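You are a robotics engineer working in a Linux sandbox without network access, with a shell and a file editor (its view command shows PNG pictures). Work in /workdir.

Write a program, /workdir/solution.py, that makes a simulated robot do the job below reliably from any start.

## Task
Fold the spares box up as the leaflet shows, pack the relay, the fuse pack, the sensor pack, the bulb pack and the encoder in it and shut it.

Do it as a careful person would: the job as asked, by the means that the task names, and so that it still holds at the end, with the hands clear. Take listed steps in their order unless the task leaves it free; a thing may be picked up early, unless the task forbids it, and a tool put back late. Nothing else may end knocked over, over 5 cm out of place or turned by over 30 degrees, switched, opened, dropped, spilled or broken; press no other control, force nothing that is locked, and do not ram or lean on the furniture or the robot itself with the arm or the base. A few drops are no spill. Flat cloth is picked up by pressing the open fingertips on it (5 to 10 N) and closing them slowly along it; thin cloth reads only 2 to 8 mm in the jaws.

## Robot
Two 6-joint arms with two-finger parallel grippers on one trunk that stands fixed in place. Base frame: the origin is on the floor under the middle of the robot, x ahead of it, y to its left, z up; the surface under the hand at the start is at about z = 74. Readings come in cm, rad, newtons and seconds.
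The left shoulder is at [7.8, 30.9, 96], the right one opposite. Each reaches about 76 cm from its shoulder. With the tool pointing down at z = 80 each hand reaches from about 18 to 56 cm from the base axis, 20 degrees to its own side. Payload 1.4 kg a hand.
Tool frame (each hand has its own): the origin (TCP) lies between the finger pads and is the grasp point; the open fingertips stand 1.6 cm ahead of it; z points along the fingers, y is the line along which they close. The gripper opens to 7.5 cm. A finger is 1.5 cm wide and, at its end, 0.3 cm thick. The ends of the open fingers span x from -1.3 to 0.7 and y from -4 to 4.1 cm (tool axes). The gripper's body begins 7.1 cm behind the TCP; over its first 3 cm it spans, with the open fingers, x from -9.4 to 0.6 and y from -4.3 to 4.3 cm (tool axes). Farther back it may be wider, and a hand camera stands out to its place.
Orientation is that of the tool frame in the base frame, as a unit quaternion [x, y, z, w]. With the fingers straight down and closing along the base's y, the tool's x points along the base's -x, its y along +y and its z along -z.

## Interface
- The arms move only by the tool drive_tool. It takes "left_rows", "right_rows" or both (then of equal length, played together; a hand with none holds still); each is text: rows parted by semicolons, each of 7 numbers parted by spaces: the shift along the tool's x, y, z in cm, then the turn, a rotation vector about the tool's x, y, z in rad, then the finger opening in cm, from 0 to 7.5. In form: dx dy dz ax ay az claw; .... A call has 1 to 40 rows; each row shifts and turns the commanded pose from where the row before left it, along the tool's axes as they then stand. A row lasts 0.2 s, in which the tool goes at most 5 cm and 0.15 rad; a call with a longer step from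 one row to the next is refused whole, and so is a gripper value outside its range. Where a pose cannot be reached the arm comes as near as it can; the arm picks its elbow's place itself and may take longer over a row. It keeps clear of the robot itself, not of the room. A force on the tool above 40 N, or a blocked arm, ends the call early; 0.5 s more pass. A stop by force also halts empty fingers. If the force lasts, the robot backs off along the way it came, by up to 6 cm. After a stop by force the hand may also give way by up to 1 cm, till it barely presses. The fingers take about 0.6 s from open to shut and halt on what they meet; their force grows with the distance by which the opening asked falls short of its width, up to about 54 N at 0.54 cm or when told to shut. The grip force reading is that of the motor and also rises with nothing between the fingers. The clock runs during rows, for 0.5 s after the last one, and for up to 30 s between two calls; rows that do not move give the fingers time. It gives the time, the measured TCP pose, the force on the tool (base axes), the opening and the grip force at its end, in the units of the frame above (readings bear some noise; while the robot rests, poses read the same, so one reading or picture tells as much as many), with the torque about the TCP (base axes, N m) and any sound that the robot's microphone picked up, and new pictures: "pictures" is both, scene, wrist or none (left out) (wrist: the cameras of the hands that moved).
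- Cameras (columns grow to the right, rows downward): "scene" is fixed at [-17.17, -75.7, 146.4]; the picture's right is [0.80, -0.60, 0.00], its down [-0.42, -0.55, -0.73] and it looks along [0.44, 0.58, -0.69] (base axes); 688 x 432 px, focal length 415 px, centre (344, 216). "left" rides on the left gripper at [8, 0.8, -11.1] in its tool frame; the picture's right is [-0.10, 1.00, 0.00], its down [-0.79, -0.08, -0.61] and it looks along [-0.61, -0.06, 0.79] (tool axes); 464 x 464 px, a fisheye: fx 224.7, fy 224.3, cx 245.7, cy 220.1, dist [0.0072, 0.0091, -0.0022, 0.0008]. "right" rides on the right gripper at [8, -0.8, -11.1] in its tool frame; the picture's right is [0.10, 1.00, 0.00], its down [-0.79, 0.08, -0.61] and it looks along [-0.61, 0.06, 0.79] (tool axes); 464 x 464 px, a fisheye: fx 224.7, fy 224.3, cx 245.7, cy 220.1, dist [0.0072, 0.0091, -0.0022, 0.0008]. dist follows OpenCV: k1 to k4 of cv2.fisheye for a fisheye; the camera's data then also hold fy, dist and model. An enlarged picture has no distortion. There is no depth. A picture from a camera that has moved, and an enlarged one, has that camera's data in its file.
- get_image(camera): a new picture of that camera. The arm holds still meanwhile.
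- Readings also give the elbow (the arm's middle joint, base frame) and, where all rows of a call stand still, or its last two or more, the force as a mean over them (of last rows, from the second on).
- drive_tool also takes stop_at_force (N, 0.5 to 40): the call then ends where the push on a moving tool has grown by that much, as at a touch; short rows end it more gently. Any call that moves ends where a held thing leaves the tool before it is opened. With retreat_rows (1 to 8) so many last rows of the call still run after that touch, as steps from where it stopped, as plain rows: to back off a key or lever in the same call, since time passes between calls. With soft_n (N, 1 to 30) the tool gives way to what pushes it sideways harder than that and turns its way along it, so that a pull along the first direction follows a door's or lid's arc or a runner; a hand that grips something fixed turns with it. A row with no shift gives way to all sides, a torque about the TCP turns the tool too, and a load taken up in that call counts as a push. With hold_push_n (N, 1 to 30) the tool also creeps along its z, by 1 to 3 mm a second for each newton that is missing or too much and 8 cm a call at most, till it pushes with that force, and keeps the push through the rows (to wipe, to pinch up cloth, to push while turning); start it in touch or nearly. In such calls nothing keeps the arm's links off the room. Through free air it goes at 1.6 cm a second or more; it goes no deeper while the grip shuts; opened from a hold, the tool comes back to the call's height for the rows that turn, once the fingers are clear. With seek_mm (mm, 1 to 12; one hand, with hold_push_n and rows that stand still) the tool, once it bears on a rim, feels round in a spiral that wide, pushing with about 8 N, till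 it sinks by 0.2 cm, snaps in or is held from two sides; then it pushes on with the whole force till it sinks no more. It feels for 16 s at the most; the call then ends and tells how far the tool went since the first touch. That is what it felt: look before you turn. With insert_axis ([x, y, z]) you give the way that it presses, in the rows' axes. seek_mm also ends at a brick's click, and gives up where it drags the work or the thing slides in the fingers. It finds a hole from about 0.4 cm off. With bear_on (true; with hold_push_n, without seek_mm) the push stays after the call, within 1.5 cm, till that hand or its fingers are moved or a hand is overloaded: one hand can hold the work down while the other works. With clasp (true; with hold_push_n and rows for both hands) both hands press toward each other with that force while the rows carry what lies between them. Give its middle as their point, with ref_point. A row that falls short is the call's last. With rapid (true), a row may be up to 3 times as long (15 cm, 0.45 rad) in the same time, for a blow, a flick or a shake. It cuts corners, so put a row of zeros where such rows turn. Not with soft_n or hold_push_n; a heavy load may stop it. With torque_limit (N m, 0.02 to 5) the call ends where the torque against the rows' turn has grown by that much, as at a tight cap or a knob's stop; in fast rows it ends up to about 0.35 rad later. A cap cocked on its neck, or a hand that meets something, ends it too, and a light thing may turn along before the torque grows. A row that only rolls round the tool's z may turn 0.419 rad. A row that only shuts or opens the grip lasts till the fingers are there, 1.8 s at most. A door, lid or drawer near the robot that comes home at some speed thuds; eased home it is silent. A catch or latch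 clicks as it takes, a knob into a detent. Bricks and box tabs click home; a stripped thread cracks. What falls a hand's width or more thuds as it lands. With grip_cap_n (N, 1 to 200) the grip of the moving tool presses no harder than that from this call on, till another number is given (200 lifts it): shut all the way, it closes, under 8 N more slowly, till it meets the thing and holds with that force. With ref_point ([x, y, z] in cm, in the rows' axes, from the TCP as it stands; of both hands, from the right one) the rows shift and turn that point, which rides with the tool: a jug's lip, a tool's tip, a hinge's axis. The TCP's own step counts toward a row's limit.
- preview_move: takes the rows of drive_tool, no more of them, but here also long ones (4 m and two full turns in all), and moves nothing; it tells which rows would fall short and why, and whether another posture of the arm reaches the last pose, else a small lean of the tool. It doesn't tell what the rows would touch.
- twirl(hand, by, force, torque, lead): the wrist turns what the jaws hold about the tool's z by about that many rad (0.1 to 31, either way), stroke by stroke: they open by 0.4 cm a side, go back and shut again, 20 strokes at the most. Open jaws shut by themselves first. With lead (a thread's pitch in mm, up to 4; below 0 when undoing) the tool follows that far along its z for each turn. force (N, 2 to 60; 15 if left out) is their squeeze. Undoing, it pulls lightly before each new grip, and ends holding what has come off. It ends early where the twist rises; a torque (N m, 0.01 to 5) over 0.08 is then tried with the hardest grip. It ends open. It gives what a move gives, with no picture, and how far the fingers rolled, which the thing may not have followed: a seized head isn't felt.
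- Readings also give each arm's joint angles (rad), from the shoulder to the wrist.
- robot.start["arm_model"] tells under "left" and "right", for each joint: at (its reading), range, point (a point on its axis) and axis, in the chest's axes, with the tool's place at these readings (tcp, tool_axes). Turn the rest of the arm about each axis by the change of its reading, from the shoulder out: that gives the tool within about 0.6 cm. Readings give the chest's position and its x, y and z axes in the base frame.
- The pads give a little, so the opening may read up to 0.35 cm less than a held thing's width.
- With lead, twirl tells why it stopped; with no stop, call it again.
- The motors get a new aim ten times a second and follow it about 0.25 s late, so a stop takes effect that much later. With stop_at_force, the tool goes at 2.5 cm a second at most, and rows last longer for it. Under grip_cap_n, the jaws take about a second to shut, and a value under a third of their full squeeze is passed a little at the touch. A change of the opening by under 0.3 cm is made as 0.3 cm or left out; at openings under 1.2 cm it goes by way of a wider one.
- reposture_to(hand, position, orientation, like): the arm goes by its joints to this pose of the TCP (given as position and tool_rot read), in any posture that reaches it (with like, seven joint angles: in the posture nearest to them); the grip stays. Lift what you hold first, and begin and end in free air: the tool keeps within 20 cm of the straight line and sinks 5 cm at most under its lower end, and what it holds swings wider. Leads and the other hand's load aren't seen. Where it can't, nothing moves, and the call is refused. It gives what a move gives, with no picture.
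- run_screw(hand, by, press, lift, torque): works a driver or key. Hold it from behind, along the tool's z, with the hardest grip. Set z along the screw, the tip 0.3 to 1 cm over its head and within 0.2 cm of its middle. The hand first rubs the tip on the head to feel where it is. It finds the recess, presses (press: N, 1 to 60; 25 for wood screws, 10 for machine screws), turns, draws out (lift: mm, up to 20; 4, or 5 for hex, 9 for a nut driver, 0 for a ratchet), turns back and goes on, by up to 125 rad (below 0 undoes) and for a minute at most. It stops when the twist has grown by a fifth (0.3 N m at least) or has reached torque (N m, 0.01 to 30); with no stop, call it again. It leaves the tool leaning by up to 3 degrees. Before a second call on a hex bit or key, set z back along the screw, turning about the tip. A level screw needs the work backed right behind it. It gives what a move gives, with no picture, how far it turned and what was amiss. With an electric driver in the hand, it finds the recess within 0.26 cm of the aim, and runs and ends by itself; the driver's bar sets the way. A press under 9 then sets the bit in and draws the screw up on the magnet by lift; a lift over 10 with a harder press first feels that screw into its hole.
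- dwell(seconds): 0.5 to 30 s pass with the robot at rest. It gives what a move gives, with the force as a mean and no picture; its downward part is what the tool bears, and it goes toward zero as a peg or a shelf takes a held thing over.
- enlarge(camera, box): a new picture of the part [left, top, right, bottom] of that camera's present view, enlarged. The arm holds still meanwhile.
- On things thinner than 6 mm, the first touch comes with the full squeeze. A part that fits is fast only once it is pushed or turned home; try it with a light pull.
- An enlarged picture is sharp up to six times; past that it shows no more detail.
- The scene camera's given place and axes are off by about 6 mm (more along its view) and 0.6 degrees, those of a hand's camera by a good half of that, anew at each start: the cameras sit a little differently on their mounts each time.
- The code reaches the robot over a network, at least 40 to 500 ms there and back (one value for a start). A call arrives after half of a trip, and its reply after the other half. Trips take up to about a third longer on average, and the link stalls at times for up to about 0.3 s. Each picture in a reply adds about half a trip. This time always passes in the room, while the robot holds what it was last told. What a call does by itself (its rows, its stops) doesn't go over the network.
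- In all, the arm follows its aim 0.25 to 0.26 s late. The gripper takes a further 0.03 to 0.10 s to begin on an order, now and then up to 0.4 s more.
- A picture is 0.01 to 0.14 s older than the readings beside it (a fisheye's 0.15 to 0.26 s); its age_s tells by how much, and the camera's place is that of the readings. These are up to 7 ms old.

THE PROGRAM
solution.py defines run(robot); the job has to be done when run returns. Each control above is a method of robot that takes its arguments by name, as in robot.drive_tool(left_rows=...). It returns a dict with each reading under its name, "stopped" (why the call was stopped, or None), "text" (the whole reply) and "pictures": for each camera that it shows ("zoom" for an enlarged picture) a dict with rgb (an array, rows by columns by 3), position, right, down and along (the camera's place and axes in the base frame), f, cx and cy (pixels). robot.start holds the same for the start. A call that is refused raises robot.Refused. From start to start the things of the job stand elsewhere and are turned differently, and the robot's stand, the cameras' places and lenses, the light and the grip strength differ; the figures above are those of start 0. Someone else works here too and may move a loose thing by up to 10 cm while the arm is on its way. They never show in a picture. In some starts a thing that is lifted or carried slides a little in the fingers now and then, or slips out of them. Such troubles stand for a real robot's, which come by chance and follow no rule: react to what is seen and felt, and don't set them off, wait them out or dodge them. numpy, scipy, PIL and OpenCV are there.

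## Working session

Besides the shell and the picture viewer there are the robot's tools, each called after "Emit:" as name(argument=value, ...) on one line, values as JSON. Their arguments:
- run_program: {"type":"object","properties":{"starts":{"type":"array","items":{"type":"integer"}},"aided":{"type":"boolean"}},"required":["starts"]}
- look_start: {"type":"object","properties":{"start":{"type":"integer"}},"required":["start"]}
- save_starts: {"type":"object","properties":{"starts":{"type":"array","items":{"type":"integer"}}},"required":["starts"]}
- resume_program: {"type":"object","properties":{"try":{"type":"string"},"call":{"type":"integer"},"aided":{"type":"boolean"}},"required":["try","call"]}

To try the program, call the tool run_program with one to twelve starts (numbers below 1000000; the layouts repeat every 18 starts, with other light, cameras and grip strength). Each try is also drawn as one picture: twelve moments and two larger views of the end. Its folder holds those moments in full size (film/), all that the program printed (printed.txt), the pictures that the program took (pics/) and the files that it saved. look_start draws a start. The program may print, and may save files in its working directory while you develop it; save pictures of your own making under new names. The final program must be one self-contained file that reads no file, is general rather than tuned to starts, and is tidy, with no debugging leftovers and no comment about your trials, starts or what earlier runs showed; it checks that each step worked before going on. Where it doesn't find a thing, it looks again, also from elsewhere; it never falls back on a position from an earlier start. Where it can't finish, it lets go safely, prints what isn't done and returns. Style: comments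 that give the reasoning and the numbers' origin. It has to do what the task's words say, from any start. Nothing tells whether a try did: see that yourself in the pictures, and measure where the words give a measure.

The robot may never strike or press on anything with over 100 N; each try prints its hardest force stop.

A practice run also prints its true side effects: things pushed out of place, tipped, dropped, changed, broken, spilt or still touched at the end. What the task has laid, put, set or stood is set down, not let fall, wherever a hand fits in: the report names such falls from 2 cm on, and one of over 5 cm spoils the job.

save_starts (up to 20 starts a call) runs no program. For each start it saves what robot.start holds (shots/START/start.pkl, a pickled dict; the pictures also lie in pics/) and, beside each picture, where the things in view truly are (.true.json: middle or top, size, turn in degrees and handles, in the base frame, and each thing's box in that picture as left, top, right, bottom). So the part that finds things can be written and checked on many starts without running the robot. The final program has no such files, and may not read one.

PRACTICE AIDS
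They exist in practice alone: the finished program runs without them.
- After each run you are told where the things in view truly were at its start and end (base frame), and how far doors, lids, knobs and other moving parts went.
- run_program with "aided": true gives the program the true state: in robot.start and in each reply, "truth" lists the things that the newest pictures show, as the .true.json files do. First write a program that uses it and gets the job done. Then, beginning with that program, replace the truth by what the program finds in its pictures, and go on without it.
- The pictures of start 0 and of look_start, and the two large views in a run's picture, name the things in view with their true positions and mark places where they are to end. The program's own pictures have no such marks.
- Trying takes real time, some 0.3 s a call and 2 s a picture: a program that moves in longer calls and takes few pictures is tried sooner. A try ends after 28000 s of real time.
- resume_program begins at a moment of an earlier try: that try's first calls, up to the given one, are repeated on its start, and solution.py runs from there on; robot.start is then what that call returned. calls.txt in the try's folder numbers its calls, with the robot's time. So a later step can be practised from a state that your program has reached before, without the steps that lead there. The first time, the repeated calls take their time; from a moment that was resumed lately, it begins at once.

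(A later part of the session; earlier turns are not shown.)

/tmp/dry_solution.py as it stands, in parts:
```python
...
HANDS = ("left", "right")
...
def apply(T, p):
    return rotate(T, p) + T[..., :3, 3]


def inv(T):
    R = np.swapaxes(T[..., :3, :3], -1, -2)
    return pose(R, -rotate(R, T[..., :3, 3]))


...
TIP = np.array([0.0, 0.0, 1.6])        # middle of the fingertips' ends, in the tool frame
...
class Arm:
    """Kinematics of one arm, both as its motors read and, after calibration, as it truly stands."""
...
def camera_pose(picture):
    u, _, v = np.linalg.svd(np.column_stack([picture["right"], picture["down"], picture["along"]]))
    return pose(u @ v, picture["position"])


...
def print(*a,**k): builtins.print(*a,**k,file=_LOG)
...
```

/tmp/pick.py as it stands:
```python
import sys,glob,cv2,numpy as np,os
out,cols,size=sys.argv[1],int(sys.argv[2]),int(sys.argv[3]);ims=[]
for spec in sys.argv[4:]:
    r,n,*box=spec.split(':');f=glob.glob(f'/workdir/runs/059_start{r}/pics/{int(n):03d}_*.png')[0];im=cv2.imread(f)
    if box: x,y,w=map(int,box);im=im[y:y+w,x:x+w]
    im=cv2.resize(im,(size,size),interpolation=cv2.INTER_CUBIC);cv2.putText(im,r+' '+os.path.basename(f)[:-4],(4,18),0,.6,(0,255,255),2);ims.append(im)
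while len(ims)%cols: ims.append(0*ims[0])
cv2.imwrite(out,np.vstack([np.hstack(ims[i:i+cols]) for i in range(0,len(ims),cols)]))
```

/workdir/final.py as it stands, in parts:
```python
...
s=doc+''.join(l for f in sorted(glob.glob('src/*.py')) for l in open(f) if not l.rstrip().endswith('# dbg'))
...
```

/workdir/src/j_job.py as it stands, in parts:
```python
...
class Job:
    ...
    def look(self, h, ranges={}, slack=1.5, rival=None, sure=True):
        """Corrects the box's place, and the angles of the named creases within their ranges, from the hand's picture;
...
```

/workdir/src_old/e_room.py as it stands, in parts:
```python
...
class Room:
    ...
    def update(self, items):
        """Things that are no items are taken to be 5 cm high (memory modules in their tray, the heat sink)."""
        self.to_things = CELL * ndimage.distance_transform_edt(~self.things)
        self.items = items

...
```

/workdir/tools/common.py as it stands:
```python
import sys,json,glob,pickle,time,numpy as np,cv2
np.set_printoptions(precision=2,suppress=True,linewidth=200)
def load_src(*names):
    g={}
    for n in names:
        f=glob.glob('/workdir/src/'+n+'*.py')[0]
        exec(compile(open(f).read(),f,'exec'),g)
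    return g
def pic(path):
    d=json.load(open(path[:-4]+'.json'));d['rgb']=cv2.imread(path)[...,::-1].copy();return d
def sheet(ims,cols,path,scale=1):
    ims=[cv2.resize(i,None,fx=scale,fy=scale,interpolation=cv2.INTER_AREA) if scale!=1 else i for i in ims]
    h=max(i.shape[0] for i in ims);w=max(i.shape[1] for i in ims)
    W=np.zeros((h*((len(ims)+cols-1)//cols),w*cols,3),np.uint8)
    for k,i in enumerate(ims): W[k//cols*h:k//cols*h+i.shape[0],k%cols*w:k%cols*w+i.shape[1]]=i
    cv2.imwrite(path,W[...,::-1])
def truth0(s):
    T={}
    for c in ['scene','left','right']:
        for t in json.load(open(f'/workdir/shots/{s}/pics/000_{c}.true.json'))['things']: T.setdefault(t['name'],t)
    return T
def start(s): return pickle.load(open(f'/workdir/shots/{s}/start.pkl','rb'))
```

View /tmp/p.png

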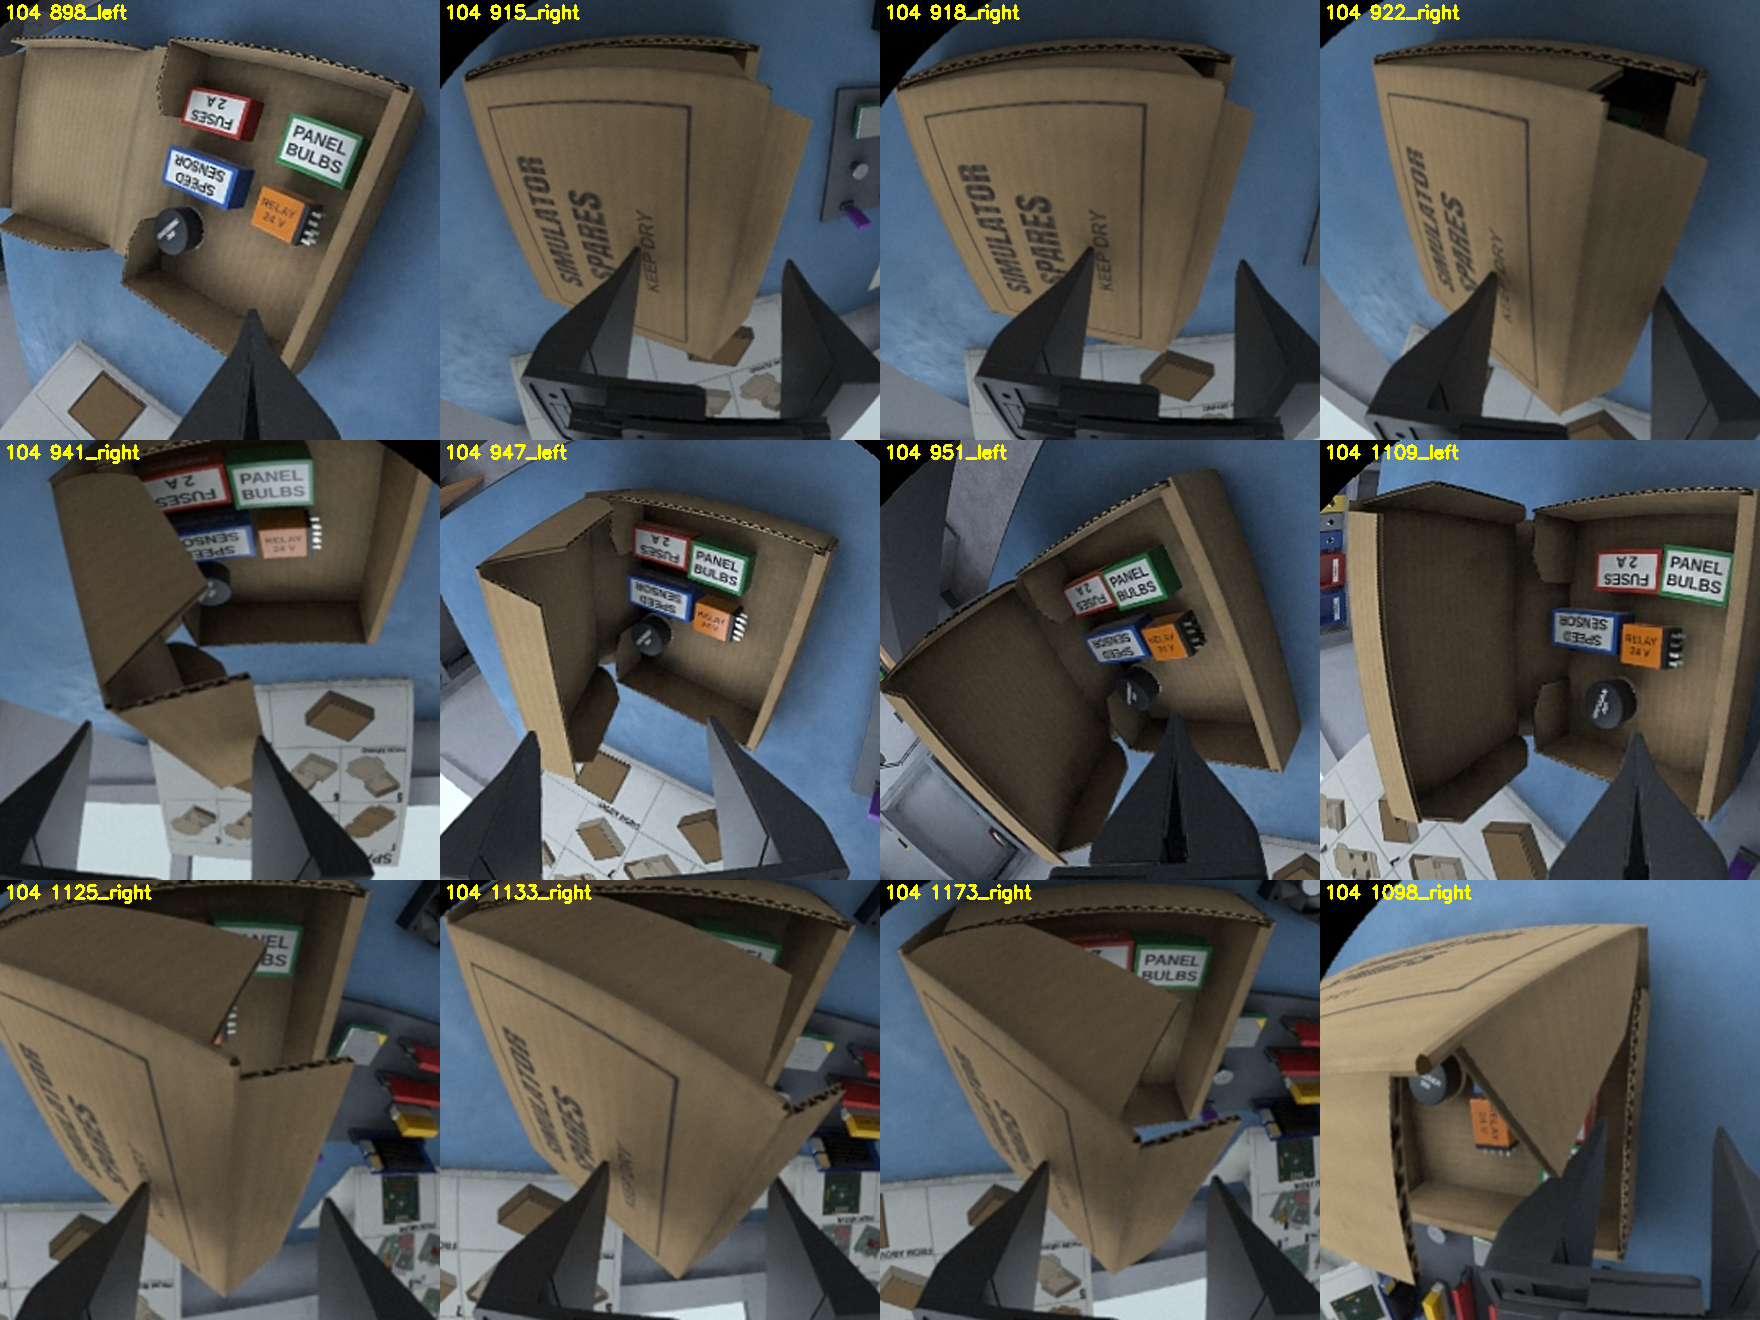

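```bash
cd /workdir/tools; cat > /tmp/fit104.py <<'E'
import sys;sys.path.insert(0,'/workdir/tools')
from common import *
G=load_src(*'abcdefghijk');globals().update({k:v for k,v in G.items() if not k.startswith('__') and k not in('start','run')})
run=sys.argv[1];st=start(int(run)%18)
arms={h:Arm(st,h) for h in HANDS}
for n in sys.argv[2:]:
    f=glob.glob(f'/workdir/runs/059_start{run}/pics/{int(n):03d}_*.png')[0];h=f.split('_')[-1][:-4];p=pic(f)
    T=camera_pose(p)@inv(arms[h].mount)
    print(n,h,'tipA',apply(T,TIP+3.75*Y),'tipB',apply(T,TIP-3.75*Y),'z',T[:3,2],'x',T[:3,0])
E
python3 /tmp/fit104.py 104 898 903 915 918 922 941 956 965 973 1062 1072 1080 1115 1125 1133 1164 1173 1181; ls /workdir/runs/059_start101/pics/*.png | xargs -n1 basename | sort -n | tail -8 | tr '\n' ' '
```

```text
898 left tipA [43.31 -0.85 83.41] tipB [44.51 -7.02 87.5 ] z [-0.09 -0.56 -0.82] x [-0.98 -0.08  0.16]
903 right tipA [ 31.37 -35.45  89.74] tipB [ 29.65 -40.8   84.78] z [ 0.42  0.54 -0.73] x [-0.88  0.45 -0.18]
915 right tipA [41.92 -2.1  88.85] tipB [40.   -8.72 85.9 ] z [ 0.34  0.3  -0.89] x [-0.9   0.36 -0.22]
918 right tipA [42.4   0.11 84.11] tipB [40.33 -6.93 82.56] z [ 0.29  0.12 -0.95] x [-0.92  0.32 -0.24]
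922 right tipA [42.31 -0.27 80.39] tipB [40.15 -7.11 82.56] z [ 0.16 -0.35 -0.92] x [-0.94  0.22 -0.25]
941 right tipA [35.17 -5.1  91.46] tipB [ 30.15 -10.66  90.97] z [ 0.52 -0.41 -0.75] x [-0.53  0.53 -0.66]
956 right tipA [ 25.55 -15.59  94.7 ] tipB [ 27.73 -10.67  99.93] z [ 0.63  0.42 -0.66] x [ 0.72 -0.63  0.29]
965 right tipA [34.88 -4.15 86.8 ] tipB [37.37  2.24 89.83] z [ 0.59  0.15 -0.8 ] x [ 0.74 -0.5   0.45]
973 right tipA [36.66 -1.7  86.45] tipB [39.19  5.09 88.35] z [ 0.59  0.01 -0.81] x [ 0.73 -0.42  0.53]
1062 right tipA [40.38 -8.21 99.46] tipB [ 41.07 -13.87  94.59] z [ 0.44  0.62 -0.65] x [-0.89  0.23 -0.39]
1072 right tipA [43.46  6.72 90.94] tipB [44.02 -0.26 88.26] z [ 0.5   0.35 -0.8 ] x [-0.86  0.12 -0.49]
1080 right tipA [42.93  8.54 89.41] tipB [44.14  1.41 87.42] z [ 0.49  0.31 -0.81] x [-0.85  0.   -0.52]
1115 right tipA [39.95 -6.71 99.72] tipB [ 41.   -12.69  95.31] z [ 0.42  0.58 -0.7 ] x [-0.9   0.15 -0.41]
1125 right tipA [40.78  6.69 90.77] tipB [41.77 -0.29 88.21] z [ 0.45  0.36 -0.81] x [-0.88  0.05 -0.47]
1133 right tipA [41.1   8.86 88.74] tipB [42.3   1.74 86.72] z [ 0.48  0.31 -0.82] x [-0.86 -0.   -0.51]
1164 right tipA [ 35.65  -0.75 100.18] tipB [36.1  -7.24 96.43] z [ 0.47  0.46 -0.75] x [-0.88  0.19 -0.44]
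1173 right tipA [40.57  8.1  91.07] tipB [40.91  1.09 88.43] z [ 0.52  0.32 -0.79] x [-0.85  0.15 -0.5 ]
1181 right tipA [40.39  9.98 89.79] tipB [40.7   2.69 88.07] z [ 0.53  0.22 -0.82] x [-0.85  0.09 -0.52]
760_left.png 767_left.png 771_left.png 776_right.png 788_right.png 791_right.png 795_right.png 811_right.png 
```

```bash
cd /workdir; grep -a -A75 "===== shutting" runs/054_start41/log.txt | cut -c1-230; grep -a -l -E "Trying again.*(lid)" runs/05[0347]_*/log.txt; grep -a -E "Trying again.*(lid)" runs/05[0347]_*/log.txt
```

```text
===== shutting the lid
('Shut', 2.5, -42, 'right', -1, 15) ('Press', (0, -7.82, 4.85), 'left', 15, -32, -45) cost 4.6
  look[677 1521s] l ok d [ 0.25 -0.2  -0.04] -0.1 at [ 39.6 -12.2] 174 true (39.3, -12.8, 74.1, 174.0, 0) front=90/90 top=89/80 inner=90/98 back=18/18? flap=74/75 Rside=90/90 Rfe=85/90 Rbe=98/93? Rwing=88/87 Lside=93/91 Lfe=89/90?
     holder at [ 0.53 -7.95  4.36]
  look[682 1527s] r ok d [-0.06 -0.05 -0.03] -0.3 at [ 39.7 -12.1] 174 true (39.3, -12.8, 74.1, 174.0, 0) front=90/90 top=89/80 inner=90/98 back=17/18? flap=74/75 Rside=91/90 Rfe=85/90 Rbe=98/93? Rwing=87/87 Lside=93/91 Lfe=89/90?
     up: in [-6.25 -0.23 20.98] out [-0.85 -0.27 15.83] tilt -43.6 op 7.46 g0 F [ 4 -4  0]
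   [688] taken
  T[688 1537s]  (39.3, -12.8, 74.1, 174.0, 0) top=80 flap=75 inner=98 front=90 lid=10 Rwing=87 Rside=90 Lwing=87 Lside=91
    goal 20 at 20 lag -0.4 off [ 0.76 -0.38 -0.18] fw -0.5 op 7.5 g0
    goal 38 at 38 lag -0.3 off [ 0.54 -0.21 -0.29] fw -0.9 op 7.5 g0
    goal 51 at 42 lag 1.6 off [0.2  1.11 1.13] fw 1.0 op 7.5 g1
    goal 51 at 44 lag 1.5 off [0.18 1.08 1.09] fw 2.8 op 7.5 g1
    goal 51 at 44 lag 1.5 off [0.2  1.   1.09] fw 4.0 op 7.5 g2
    goal 51 at 44 lag 1.4 off [0.18 0.96 1.06] fw 4.0 op 7.5 g2
    goal 51 at 44 lag 1.4 off [0.18 0.96 1.06] fw 4.0 op 7.5 g2
    goal 51 at 44 lag 1.4 off [0.19 0.97 1.  ] fw 4.0 op 7.5 g1
   FAILED the lid's wings do not go in
  look[702 1557s] l ok d [-3.22 -2.55 -0.05] -1.4 at [43.2 -9.9] 173 true (42.8, -10.8, 74.1, 172.0, 0) front=92/90 top=89/81 inner=90/98 back=44/46 lid=23/21 flap=75/75 Rside=91/90 Rfe=86/90? Rbe=98/94 Rwing=87/87 Lside=94/89? Lf
straighten ('Nudge', 'right wing', 2, 'left', -1, 0)
  look[704 1563s] l ok d [-0.13 -0.29  0.1 ] 0.8 at [43.3 -9.7] 173 true (42.8, -10.8, 74.1, 172.0, 0) front=92/90? top=89/81 inner=90/98? back=43/46 lid=22/21 flap=76/75 Rside=91/90 Rfe=86/90? Rbe=98/94 Rwing=88/87 Lside=94/89? L
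straighten ('Hold', 'right side', 'right', 0, 1, 0, 0.0, 2.2, np.int64(4), 0)
  look[713 1583s] r ok d [-0.06  0.48  0.06] -0.1 at [ 43.3 -10.1] 173 true (43.0, -10.9, 74.1, 173.0, 0) front=91/90 top=89/81 inner=90/98 back=43/41 lid=22/20 flap=76/75? Rside=90/90 Rfe=86/90 Rbe=98/94 Rwing=89/87 Lside=93/89? 
('Shut', 0, -42, 'right', -1, 30) ('Press', (2.5, -7.82, 4.85), 'left', 30, -32, -45) cost 6.0
  look[723 1602s] l ok d [ 0.8   0.14 -0.12] 0.4 at [ 42.5 -10.2] 174 true (42.4, -10.8, 74.1, 173.0, 0) front=91/90 top=89/81 inner=90/98 back=41/40? lid=22/19 flap=77/75 Rside=88/88 Rfe=85/90 Rbe=98/94? Rwing=90/87 Lside=92/89 L
     holder at [ 2.96 -7.89  4.58]
  look[728 1608s] r ok d [-0.43  0.17  0.09] 0.1 at [ 42.9 -10.4] 174 true (42.4, -10.8, 74.1, 173.0, 0) front=91/90 top=88/81 inner=90/98 back=40/40? lid=20/19 flap=77/75 Rside=88/89 Rfe=85/91? Rbe=98/94 Rwing=90/87 Lside=92/89 L
     up: in [-9.96 -0.76 18.84] out [-3.96 -0.76 14.37] tilt -36.7 op 7.49 g1 F [-4 -3 -1]
   [733] taken
  T[733 1615s]  (42.4, -10.8, 74.1, 173.0, 0) flap=75 top=81 front=90 inner=98 lid=30 Rwing=87 Rside=89 Lwing=77 Lside=89
    goal 40 at 40 lag -0.3 off [ 0.71  0.23 -0.8 ] fw -0.4 op 7.5 g0
    goal 51 at 44 lag 1.2 off [0.59 1.31 0.53] fw 1.1 op 7.5 g1
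    goal 51 at 45 lag 1.2 off [0.61 1.23 0.49] fw 2.5 op 7.5 g1
    goal 51 at 45 lag 1.2 off [0.55 1.23 0.52] fw 3.9 op 7.5 g1
   FAILED the lid's wings do not go in
  look[743 1632s] l ok d [-1.33 -3.45 -0.06] 7.9 at [44.6 -7.1] -178 true (44.4, -8.1, 74.1, -179.0, 0) front=92/90 top=88/81 inner=90/98 back=46/46 lid=20/21 flap=77/75 Rside=88/89 Rfe=85/91? Rbe=98/94 Rwing=87/87 Lside=92/89? Lf
straighten ('Nudge', 'left wing', 2, 'left', 1, -15)
  look[745 1639s] l BAD d [0. 0. 0.] 0.0 at [44.6 -7.1] -178 true (44.4, -8.1, 74.1, -179.0, 0) front=92/90? top=88/81? inner=90/98? back=46/46 lid=20/21 flap=77/75 Rside=88/89? Rfe=85/91? Rbe=98/94 Rwing=87/87 Lside=92/89 Lfe=88/
  look[748 1652s] r ok d [-0.38  0.09  0.04] 0.0 at [45.  -7.2] -178 true (44.4, -8.1, 74.1, -179.0, 0) front=91/90 top=88/81 inner=90/98 back=46/46 lid=20/21 flap=77/75? Rside=88/89 Rfe=85/91? Rbe=98/94 Rwing=86/87 Lside=92/89 Lf
straighten ('Nudge', 'right wing', 2, 'left', -1, 0)
  look[757 1677s] l ok d [ 0.49  0.89 -0.02] -0.2 at [44.6 -8.1] -179 true (44.1, -8.9, 74.1, -179.0, 0) front=91/90? top=88/81 inner=90/98? back=45/46 lid=20/18 flap=77/75 Rside=88/89 Rfe=85/91? Rbe=98/94 Rwing=87/87 Lside=92/89?
straighten ('Hold', 'right side', 'right', 0, 1, 0, 0.0, 2.2, np.int64(4), 0)
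  look[766 1696s] r ok d [ 0.2   0.18 -0.  ] -0.4 at [44.4 -8.3] -179 true (44.0, -9.0, 74.1, -179.0, 0) front=91/90 top=88/81 inner=90/98 back=44/40 lid=20/20 flap=77/75? Rside=90/89 Rfe=85/90 Rbe=98/94 Rwing=89/87 Lside=92/89? L
('Shut', -2.5, -34, 'right', -1, 30) ('Press', (0, -7.82, 4.85), 'left', 30, -32, -45) cost 6.7
  look[775 1714s] l ok d [ 0.86 -0.11 -0.05] 0.0 at [43.5 -8.2] -179 true (43.3, -8.9, 74.1, -179.0, 0) front=91/90 top=88/81 inner=90/98 back=41/40? lid=18/20 flap=78/75 Rside=89/89 Rfe=85/90 Rbe=98/94? Rwing=90/87 Lside=91/89 Lf
     holder at [ 0.44 -7.73  4.58]
  look[780 1720s] r ok d [-0.42  0.28  0.07] -0.0 at [43.9 -8.5] -179 true (43.4, -8.9, 74.1, -179.0, 0) front=90/90 top=88/81 inner=90/98 back=40/40? lid=19/20 flap=78/75 Rside=88/89 Rfe=85/91? Rbe=98/94? Rwing=89/87 Lside=90/89 
     up: in [-10.48  -0.72  19.43] out [-4.33 -0.68 15.15] tilt -35.0 op 7.49 g0 F [-5 -2  0]
   [787] taken
  T[787 1729s]  (43.4, -8.9, 74.1, -179.0, 0) top=81 flap=75 front=91 inner=98 lid=30 Lwing=87 Rside=89 Rwing=87 Lside=89
    goal 39 at 39 lag -0.8 off [ 0.72 -0.61 -0.47] fw -0.9 op 7.5 g0
    goal 51 at 51 lag -0.3 off [ 0.21 -0.24 -0.16] fw -1.3 op 7.5 g0
  look[793 1738s] r ok d [ 0.27 -0.24 -0.04] 0.3 at [43.6 -8.2] -179 true (43.4, -8.9, 74.1, -179.0, 0) front=90/90 top=88/81 inner=90/98 back=90/91? lid=51/51 flap=77/75 Rside=88/89? Rfe=85/90 Rbe=90/94? Rwing=89/87 Lside=90/89 L
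    goal 60 at 60 lag -0.4 off [ 0.21 -0.16 -0.36] fw -0.5 op 7.5 g0
    goal 69 at 69 lag -0.2 off [ 0.19 -0.08 -0.24] fw -0.8 op 7.5 g0
  look[796 1742s] r ok d [-0.18 -0.02  0.01] 0.1 at [43.8 -8.2] -179 true (43.4, -8.9, 74.1, -179.0, 0) front=91/90 top=88/81 inner=90/98 back=91/91? lid=71/70 flap=76/75 Rside=89/89? Rfe=85/90 Rbe=90/94? Rwing=89/87 Lside=90/89 L
  look[798 1745s] r ok d [ 0.24  0.05 -0.06] -0.1 at [43.6 -8.3] -179 true (43.4, -8.9, 74.1, -179.0, 0) front=91/90 top=88/81 inner=90/98 back=90/91? lid=68/68 flap=77/75 Rside=90/89? Rfe=84/90 Rbe=90/94? Rwing=89/87 Lside=90/89 
     tilted: in [-17.25  -0.1    6.49] out [-10.17  -0.09   8.95] tilt 19.2 op 7.49 g0 F [4 3 1]
   [802] taken
  T[802 1749s]  (43.4, -8.9, 74.1, -179.0, 0) flap=75 top=81 inner=98 front=90 lid=70 Lwing=87 Rfe=90 Lside=89 Rwing=87
     pushed 4.0: in [-14.97  -0.14   7.14] out [-10.04  -0.1    8.86] tilt 19.0 op 5.22 g0 F [ 6  8 -1]
   [804] taken
  T[804 1751s]  (43.4, -8.9, 74.1, -179.0, 0) flap=99 top=81 lid=74 inner=98 front=90 Lwing=87 Rfe=90 Lside=89 Rwing=87
     lowered: in [-15.16  -0.15   5.4 ] out [-11.18  -0.12   6.41] tilt 14.0 op 4.10 g1 F [2 5 5]
   [806] taken
  T[806 1753s]  (43.4, -9.0, 74.1, -179.0, 0) top=81 flap=95 inner=98 front=90 lid=84 Rfe=90 Lwing=87 Lside=89 Rwing=87
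     pressed 2: in [-17.41  -0.45   6.27] out [-10.01  -0.44   5.34] tilt -7.2 op 7.46 g0 F [4 3 1]
   [809] taken
  T[809 1757s]  (43.3, -7.7, 74.1, 180.0, 0) top=82 flap=89 lid=91 inner=98 front=90 Rfe=90 Lwing=88 Lside=89 Rwing=88
     pressed 2: in [-17.42  -0.5    6.08] out [-10.03  -0.49   5.11] tilt -7.5 op 7.46 g0 F [ 1 -1  4]
   [811] taken
  T[811 1758s]  (43.3, -7.7, 74.1, 180.0, 0) top=82 lid=92 flap=88 inner=98 front=90 Rfe=90 Lwing=88 Lside=90 Rwing=88
     pressed 7: in [-17.63  -0.63   5.94] out [-10.24  -0.62   4.9 ] tilt -8.0 op 7.46 g0 F [-1 -3  7]
   [813] taken
  T[813 1760s]  (43.3, -7.7, 74.1, 180.0, 0) top=82 inner=98 lid=92 flap=88 front=90 Rfe=90 Lwing=88 Lside=90 Rwing=88
     pressed 12: in [-17.69  -0.71   5.91] out [-10.3   -0.69   4.85] tilt -8.3 op 7.46 g1 F [ 2 -2 15]
   [815] taken
```

```bash
cd /workdir; grep -n dwell runs/059_start104/calls.txt | tail -3; n=$(grep dwell runs/059_start104/calls.txt | tail -1 | cut -d' ' -f1); awk -v n=$n '$1>=n-42 && $1<=n+12 {printf "%s %.1f %s | ", $1, $2-p, $4} {p=$2}' runs/059_start104/calls.txt; echo; echo; n=$(grep dwell runs/059_start101/calls.txt | tail -1 | cut -d' ' -f1); awk -v n=$n '$1>=n-42 && $1<=n+12 {printf "%s %.1f %s | ", $1, $2-p, $4} {p=$2}' runs/059_start101/calls.txt; echo; ls runs/059_start104/film; grep -a -E "Trying again|FAILED" runs/05[0347]_*/log.txt | grep -a -E "lid|wing|flap" | cut -c1-120; python3 /tmp/pick.py /tmp/p.png 4 440 101:788 101:791 101:795 101:811 104:915 104:918 104:922 104:941
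```

```text
699:699 1575.4 s dwell
720:720 1621.7 s dwell
870:870 1883.3 s dwell
828 3.9 drive_tool | 829 3.4 drive_tool | 830 2.3 drive_tool | 831 0.8 drive_tool | 832 1.5 drive_tool | 833 0.8 drive_tool | 834 0.8 drive_tool | 835 2.1 drive_tool | 836 0.8 drive_tool | 837 1.7 drive_tool | 838 0.9 drive_tool | 839 1.0 drive_tool | 840 1.2 drive_tool | 841 5.1 drive_tool | 842 1.5 drive_tool | 843 1.5 drive_tool | 844 1.2 drive_tool | 845 1.7 drive_tool | 846 1.0 drive_tool | 847 3.1 drive_tool | 848 0.8 drive_tool | 849 2.0 drive_tool | 850 1.1 drive_tool | 851 0.8 drive_tool | 852 2.3 drive_tool | 853 0.8 drive_tool | 854 0.9 drive_tool | 855 0.8 drive_tool | 856 2.0 drive_tool | 857 1.6 drive_tool | 858 1.8 drive_tool | 859 2.2 drive_tool | 860 2.6 drive_tool | 861 2.4 drive_tool | 862 2.0 drive_tool | 863 2.1 drive_tool | 864 1.8 drive_tool | 865 1.1 drive_tool | 866 2.2 drive_tool | 867 1.2 drive_tool | 868 1.3 drive_tool | 869 1.2 drive_tool | 870 10.6 dwell | 871 2.7 drive_tool | 872 2.0 drive_tool | 873 0.9 drive_tool | 874 4.0 drive_tool | 875 1.3 drive_tool | 876 2.4 drive_tool | 877 3.4 drive_tool | 878 2.8 drive_tool | 879 0.9 drive_tool | 880 3.7 drive_tool | 881 1.4 drive_tool | 882 5.7 drive_tool | 

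702 1.9 drive_tool | 703 1.5 drive_tool | 704 1.1 drive_tool | 705 0.9 drive_tool | 706 2.5 drive_tool | 707 3.1 drive_tool | 708 2.9 drive_tool | 709 0.8 drive_tool | 710 1.6 drive_tool | 711 0.9 drive_tool | 712 0.9 drive_tool | 713 2.1 drive_tool | 714 0.9 drive_tool | 715 1.7 drive_tool | 716 1.0 drive_tool | 717 1.0 drive_tool | 718 1.3 drive_tool | 719 4.9 drive_tool | 720 1.5 drive_tool | 721 1.5 drive_tool | 722 1.3 drive_tool | 723 1.7 drive_tool | 724 1.2 drive_tool | 725 2.7 drive_tool | 726 0.9 drive_tool | 727 2.1 drive_tool | 728 1.1 drive_tool | 729 0.9 drive_tool | 730 2.4 drive_tool | 731 0.9 drive_tool | 732 0.9 drive_tool | 733 0.9 drive_tool | 734 1.8 drive_tool | 735 0.9 drive_tool | 736 1.7 drive_tool | 737 1.7 drive_tool | 738 1.7 drive_tool | 739 0.9 drive_tool | 740 2.3 drive_tool | 741 1.3 drive_tool | 742 1.5 drive_tool | 743 1.5 drive_tool | 744 10.7 dwell | 745 2.8 drive_tool | 746 1.0 reposture_to | 747 2.1 drive_tool | 748 0.9 drive_tool | 749 6.9 drive_tool | 
00_0s.png
01_46s.png
02_102s.png
03_219s.png
04_340s.png
05_535s.png
06_737s.png
07_908s.png
08_1119s.png
09_1529s.png
10_1886s.png
11_2320s.png
runs/050_start16/log.txt:   FAILED the right wing does not stay up
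runs/050_start16/log.txt:   FAILED the left wing does not stay up
runs/050_start16/log.txt:   FAILED the left wing does not stay up
runs/050_start17/log.txt:   FAILED the right wing does not stay up
runs/050_start23/log.txt:   FAILED the lid's wings do not go in
runs/050_start23/log.txt:   FAILED the lid's wings do not go in
runs/050_start23/log.txt:   FAILED the lid does not go down
runs/050_start23/log.txt:   FAILED the lid's wings do not go in
runs/050_start23/log.txt:   FAILED the lid's wings do not go in
runs/050_start23/log.txt:   FAILED the lid's wings do not go in
runs/053_start0/log.txt:   FAILED the left wing does not stay up
runs/053_start10/log.txt:   FAILED the lid's flap does not go in
runs/053_start11/log.txt:   FAILED the flap does not stay up
runs/053_start11/log.txt:   FAILED the flap does not stay up
runs/053_start11/log.txt:   FAILED the right wing does not stay up
runs/053_start13/log.txt:   FAILED the right wing does not stay up
runs/053_start14/log.txt:   FAILED the right wing does not stay up
runs/053_start14/log.txt:   FAILED the right wing does not stay up
runs/053_start15/log.txt:   FAILED the lid does not stay shut
runs/053_start15/log.txt:   FAILED the lid does not go down
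runs/053_start23/log.txt:   FAILED the lid does not stay shut
runs/053_start7/log.txt:   FAILED the lid does not stay shut
runs/053_start7/log.txt:   FAILED the lid does not go down
runs/053_start7/log.txt:   FAILED the lid does not go down
runs/053_start8/log.txt:   FAILED the right wing does not stay up
runs/053_start9/log.txt:   FAILED the right wing does not stay up
runs/053_start9/log.txt:   FAILED the right wing does not stay up
runs/053_start9/log.txt:   FAILED the right wing does not stay up
runs/053_start9/log.txt:   FAILED the lid's flap does not go in
runs/054_start19/log.txt:   FAILED the right wing does not stay up
runs/054_start21/log.txt:   FAILED the left wing does not stay up
runs/054_start21/log.txt:   FAILED the right wing does not stay up
runs/054_start21/log.txt:   FAILED the right wing does not stay up
runs/054_start21/log.txt:   FAILED the right wing does not stay up
runs/054_start21/log.txt:   FAILED the right wing does not stay up
runs/054_start25/log.txt:   FAILED the right wing does not stay up
runs/054_start25/log.txt:   FAILED the right wing does not stay up
runs/054_start34/log.txt:   FAILED the right wing does not stay up
runs/054_start41/log.txt:   FAILED the lid's wings do not go in
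runs/054_start41/log.txt:   FAILED the lid's wings do not go in
runs/057_start20/log.txt:   FAILED the left wing does not stay up
runs/057_start20/log.txt:   FAILED the right wing does not stay up
runs/057_start26/log.txt:   FAILED the right wing does not stay up
runs/057_start26/log.txt:   FAILED the right wing does not stay up
runs/057_start26/log.txt:   FAILED the right wing does not stay up
runs/057_start36/log.txt:   FAILED the right wing does not stay up
runs/057_start36/log.txt:   FAILED the right wing does not stay up
runs/057_start51/log.txt:   FAILED the right wing does not stay up
runs/057_start59/log.txt:   FAILED the right wing does not stay up
```

View /tmp/p.png

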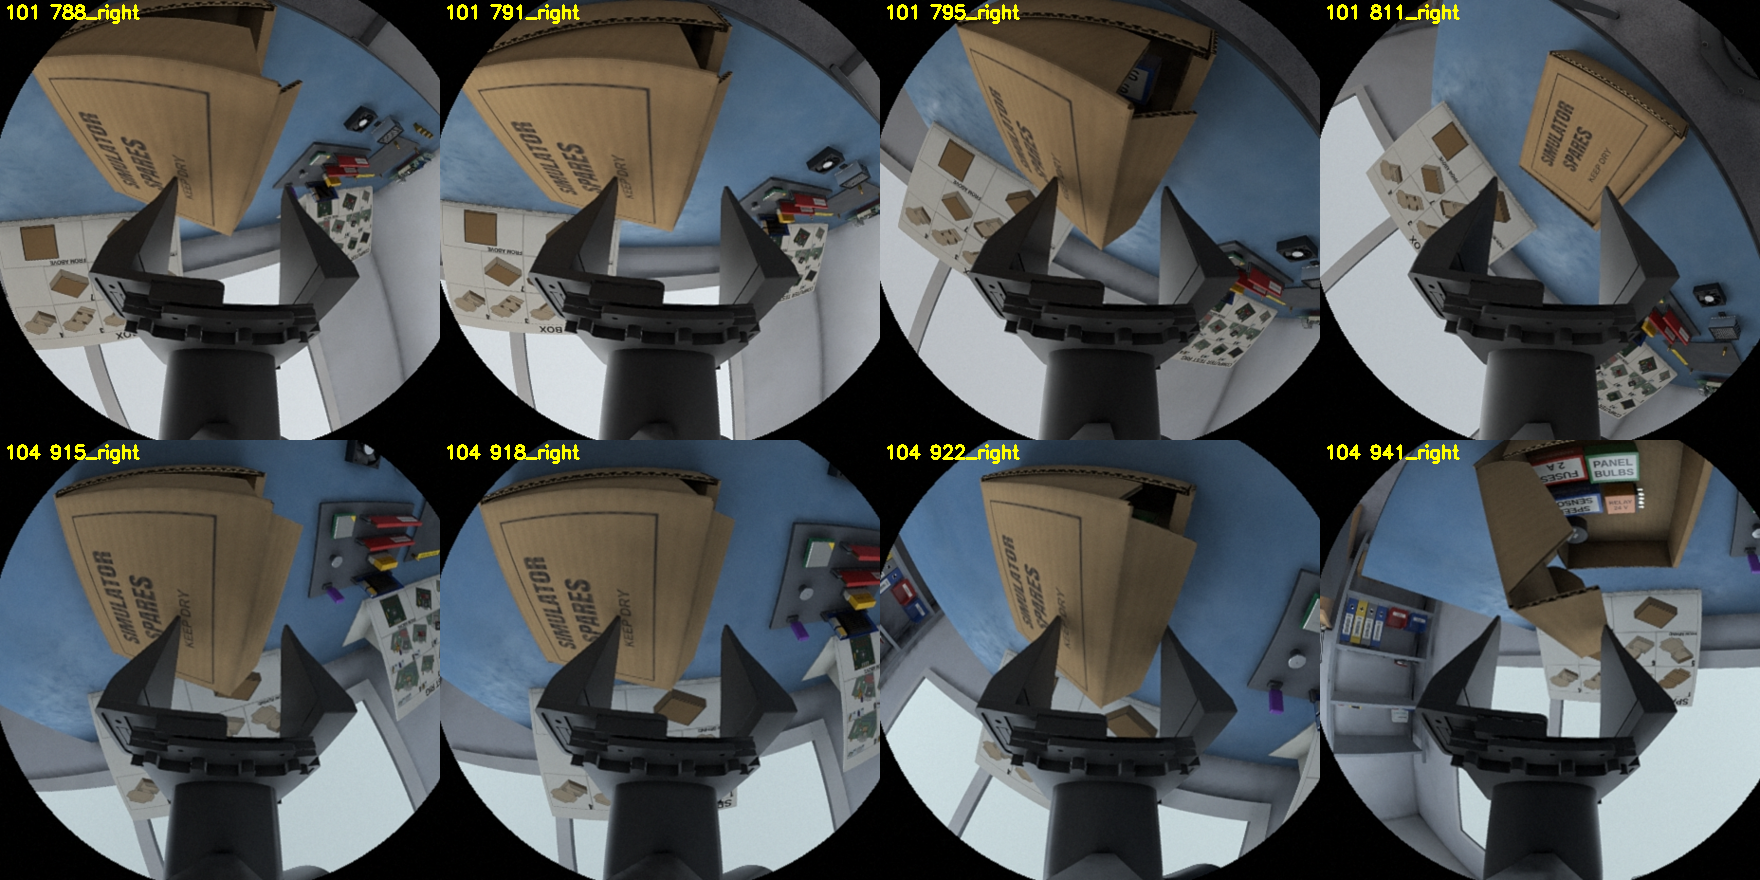

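```bash
cd /workdir; cat > /tmp/st.py <<'E'
import glob,re
for f in sorted(glob.glob('/workdir/runs/05[0347]_*/log.txt')):
    t=open(f,errors='ignore').read()
    if '===== shutting' not in t: continue
    def last(s,keys):
        L=[l for l in s.split('\n') if l.startswith('  look[') and ' ok ' in l]
        l=L[-1];return ' '.join(m for k in keys for m in re.findall(r'\b%s=\S+'%k,l))
    a=t.split('===== raising the lid')[0];b=t.split('===== packing')[0];c=t.split('===== shutting')[1]
    r=re.findall(r"\('Raise', '([a-z ]+)'",t)
    print(f.split('/')[-2][:13].ljust(12),'|',last(a,['Rbe','Lbe','flap']),'|',r,last(b,['back','lid']),'|',last(t.split('===== shutting')[0],['flap','Rwing','Lwing','Rside','Lside']),'| up lid',re.findall(r'T\[.*?lid=(\d+)',c)[:1],'tucks',c.count('pushed'),'fails',c.count('FAILED'))
E
python3 /tmp/st.py
```

```text
050_start1   | Rbe=86/89 Lbe=91/93 flap=84/85 | ['right wing', 'right wing'] back=17/18 lid=0/-1? | flap=84/85? Rwing=87/87? Lwing=91/89? Rside=93/90 Lside=91/90 | up lid ['10'] tucks 2 fails 0
050_start12  | Rbe=92/87 Lbe=87/90 flap=80/79 | ['right wing', 'right wing'] back=17/18 lid=-0/-1 | flap=78/79? Rwing=85/87 Lwing=89/88? Rside=90/90 Lside=91/90? | up lid ['9'] tucks 2 fails 0
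050_start16  | Rbe=89/90 Lbe=89/91 flap=82/81 | ['right wing', 'right wing'] back=18/19 lid=-0/-1? | flap=83/81? Rwing=91/91? Lwing=88/87? Rside=92/90 Lside=92/90 | up lid ['10'] tucks 1 fails 0
050_start17  | Rbe=89/90 Lbe=85/86 flap=81/80 | ['right wing'] back=19/19 | flap=81/80? Rwing=89/89? Lwing=88/86 Rside=91/90? Lside=91/90 | up lid ['10'] tucks 1 fails 0
050_start23  | Rbe=97/90 Lbe=90/91 flap=86/86 | ['flap'] back=18/19 | flap=89/86? Rwing=86/86? Lwing=89/87? Rside=93/92 Lside=91/90 | up lid ['10'] tucks 0 fails 6
050_start27  | Rbe=88/87 Lbe=87/88 flap=82/82 | ['right wing', 'right wing'] back=18/20 | flap=82/82? Rwing=87/87? Lwing=91/90? Rside=90/90 Lside=92/91 | up lid ['10'] tucks 1 fails 0
050_start3   | Rbe=95/92 Lbe=88/90 flap=80/80 | ['flap'] back=18/19 lid=-0/-1 | flap=80/80? Rwing=89/89 Lwing=91/90? Rside=92/90 Lside=92/90? | up lid ['10'] tucks 1 fails 0
050_start6   | Rbe=97/91 Lbe=91/91 flap=83/83 | ['flap'] back=18/18 | flap=83/83? Rwing=90/90? Lwing=90/88 Rside=93/92? Lside=92/91 | up lid ['10'] tucks 1 fails 0
053_start0   | Rbe=93/88 Lbe=94/95 flap=86/86 | ['flap'] back=18/19 | flap=90/86? Rwing=87/87? Lwing=91/90 Rside=90/90? Lside=90/89 | up lid ['10'] tucks 1 fails 0
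053_start10  | Rbe=83/84 Lbe=89/88 flap=82/81 | ['flap'] back=18/19 | flap=81/82? Rwing=88/89? Lwing=91/89? Rside=89/89 Lside=91/91 | up lid ['10'] tucks 4 fails 1
053_start11  | Rbe=85/87 Lbe=88/90 flap=80/81 | ['right wing', 'right wing'] back=19/20 | flap=80/81? Rwing=87/87? Lwing=90/89? Rside=92/91 Lside=92/89 | up lid ['10'] tucks 1 fails 0
053_start13  | Rbe=88/90 Lbe=87/89 flap=84/83 | ['right wing', 'right wing'] back=19/20 | flap=84/83? Rwing=92/90? Lwing=92/90? Rside=90/89 Lside=91/89 | up lid ['9'] tucks 1 fails 0
053_start14  | Rbe=89/90 Lbe=94/95 flap=79/79 | ['flap'] back=18/19 | flap=79/79? Rwing=87/86? Lwing=90/88 Rside=90/89? Lside=90/89 | up lid ['10'] tucks 1 fails 0
053_start15  | Rbe=88/90 Lbe=89/91 flap=85/85 | ['right wing', 'right wing'] back=20/20 | flap=85/85? Rwing=90/88? Lwing=90/90? Rside=90/89 Lside=90/89 | up lid ['57'] tucks 2 fails 3
053_start2   | Rbe=87/90 Lbe=85/86 flap=84/84 | ['right wing', 'right wing'] back=19/20 | flap=86/84? Rwing=90/88? Lwing=93/91? Rside=90/89 Lside=91/89 | up lid ['10'] tucks 1 fails 0
053_start23  | Rbe=95/90 Lbe=91/92 flap=84/85 | ['right wing', 'right wing'] back=19/20 | flap=85/85? Rwing=89/88? Lwing=88/87 Rside=91/89 Lside=90/89 | up lid ['10'] tucks 3 fails 1
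053_start7   | Rbe=88/91 Lbe=88/90 flap=86/85 | ['flap'] back=18/19 | flap=89/86? Rwing=89/90? Lwing=90/89? Rside=90/89 Lside=90/89 | up lid ['9'] tucks 2 fails 3
053_start8   | Rbe=87/88 Lbe=88/89 flap=84/83 | ['flap'] back=17/18 | flap=84/84? Rwing=84/85? Lwing=89/88? Rside=90/89 Lside=91/90 | up lid ['10'] tucks 1 fails 0
053_start9   | Rbe=84/86 Lbe=89/90 flap=86/86 | ['flap'] back=18/18 | flap=87/86? Rwing=83/84? Lwing=92/89? Rside=88/89 Lside=91/90 | up lid ['10'] tucks 4 fails 1
054_start19  | Rbe=94/93 Lbe=90/91 flap=77/75 | ['flap'] back=19/19 | flap=76/82? Rwing=87/88? Lwing=91/90? Rside=90/89 Lside=91/90 | up lid ['10'] tucks 1 fails 0
054_start21  | Rbe=82/85 Lbe=81/82 flap=75/74 | ['flap'] back=18/19 | flap=75/74? Rwing=91/89? Lwing=91/90? Rside=90/89 Lside=91/89 | up lid ['10'] tucks 1 fails 0
054_start22  | Rbe=84/86 Lbe=90/91 flap=76/76 | ['right wing', 'right wing'] back=18/19 | flap=77/76? Rwing=91/89? Lwing=91/90? Rside=90/89 Lside=90/89 | up lid ['10'] tucks 1 fails 0
054_start25  | Rbe=88/89 Lbe=91/93 flap=77/76 | ['flap'] back=19/20 | flap=76/79? Rwing=87/87 Lwing=91/90? Rside=90/89 Lside=92/90 | up lid ['10'] tucks 1 fails 0
054_start28  | Rbe=85/86 Lbe=84/85 flap=76/75 | ['right wing'] back=19/20 | flap=76/75? Rwing=88/88? Lwing=90/88? Rside=90/89 Lside=91/89 | up lid ['10'] tucks 1 fails 0
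054_start30  | Rbe=88/90 Lbe=89/91 flap=78/77 | ['right wing'] back=19/19 | flap=79/77? Rwing=86/86 Lwing=89/87? Rside=92/90 Lside=91/89? | up lid ['10'] tucks 1 fails 0
054_start34  | Rbe=86/87 Lbe=87/89 flap=80/80 | ['right wing', 'right wing'] back=19/20 | flap=81/80? Rwing=93/89? Lwing=92/90 Rside=91/91? Lside=90/89 | up lid ['41'] tucks 1 fails 0
054_start35  | Rbe=86/87 Lbe=86/88 flap=75/74 | ['right wing'] back=22/22 | flap=74/74? Rwing=87/88? Lwing=90/88? Rside=91/91 Lside=91/90 | up lid ['9'] tucks 1 fails 0
054_start41  | Rbe=98/93 Lbe=91/93 flap=75/74 | ['flap'] back=18/19 | flap=74/75? Rwing=87/87? Lwing=88/87 Rside=92/90 Lside=92/91 | up lid ['10'] tucks 1 fails 2
054_start45  | Rbe=84/86 Lbe=85/87 flap=78/77 | ['right wing', 'right wing'] back=19/20 | flap=77/77? Rwing=87/87 Lwing=89/88? Rside=89/89 Lside=90/89? | up lid ['19'] tucks 1 fails 0
057_start20  | Rbe=87/88 Lbe=84/86 flap=81/79 | ['flap'] back=18/18 | flap=80/79? Rwing=88/88? Lwing=88/86? Rside=90/89 Lside=90/89 | up lid ['10'] tucks 1 fails 0
057_start26  | Rbe=96/91 Lbe=87/89 flap=77/76 | ['flap'] back=18/19 | flap=76/77? Rwing=87/88? Lwing=88/87? Rside=89/89 Lside=90/89 | up lid ['10'] tucks 1 fails 0
057_start29  | Rbe=88/89 Lbe=86/88 flap=79/79 | ['right wing', 'right wing'] back=19/19 | flap=79/79? Rwing=88/87? Lwing=89/88? Rside=89/89 Lside=90/89 | up lid ['9'] tucks 1 fails 0
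057_start36  | Rbe=91/93 Lbe=91/92 flap=77/78 | ['left wing'] back=20/20 | flap=77/77? Rwing=89/89? Lwing=91/87 Rside=89/89? Lside=91/90 | up lid ['10'] tucks 1 fails 0
057_start42  | Rbe=94/91 Lbe=86/87 flap=70/71 | ['right wing'] back=21/21 | flap=71/71? Rwing=91/88 Lwing=90/88? Rside=92/89 Lside=92/89? | up lid ['10'] tucks 1 fails 0
057_start51  | Rbe=88/89 Lbe=89/82 flap=82/80 | ['flap'] back=19/18 lid=-0/3 | flap=82/80? Rwing=92/90? Lwing=93/91 Rside=89/89? Lside=90/89 | up lid ['13'] tucks 1 fails 0
057_start59  | Rbe=99/93 Lbe=89/90 flap=77/76 | ['right wing', 'right wing'] back=19/20 | flap=77/76? Rwing=89/88? Lwing=89/88? Rside=90/89 Lside=90/89 | up lid ['10'] tucks 1 fails 0
057_start63  | Rbe=84/86 Lbe=86/88 flap=74/74 | ['right wing', 'right wing'] back=18/19 | flap=76/74? Rwing=89/88? Lwing=91/90? Rside=89/89 Lside=91/89 | up lid ['10'] tucks 1 fails 0
```

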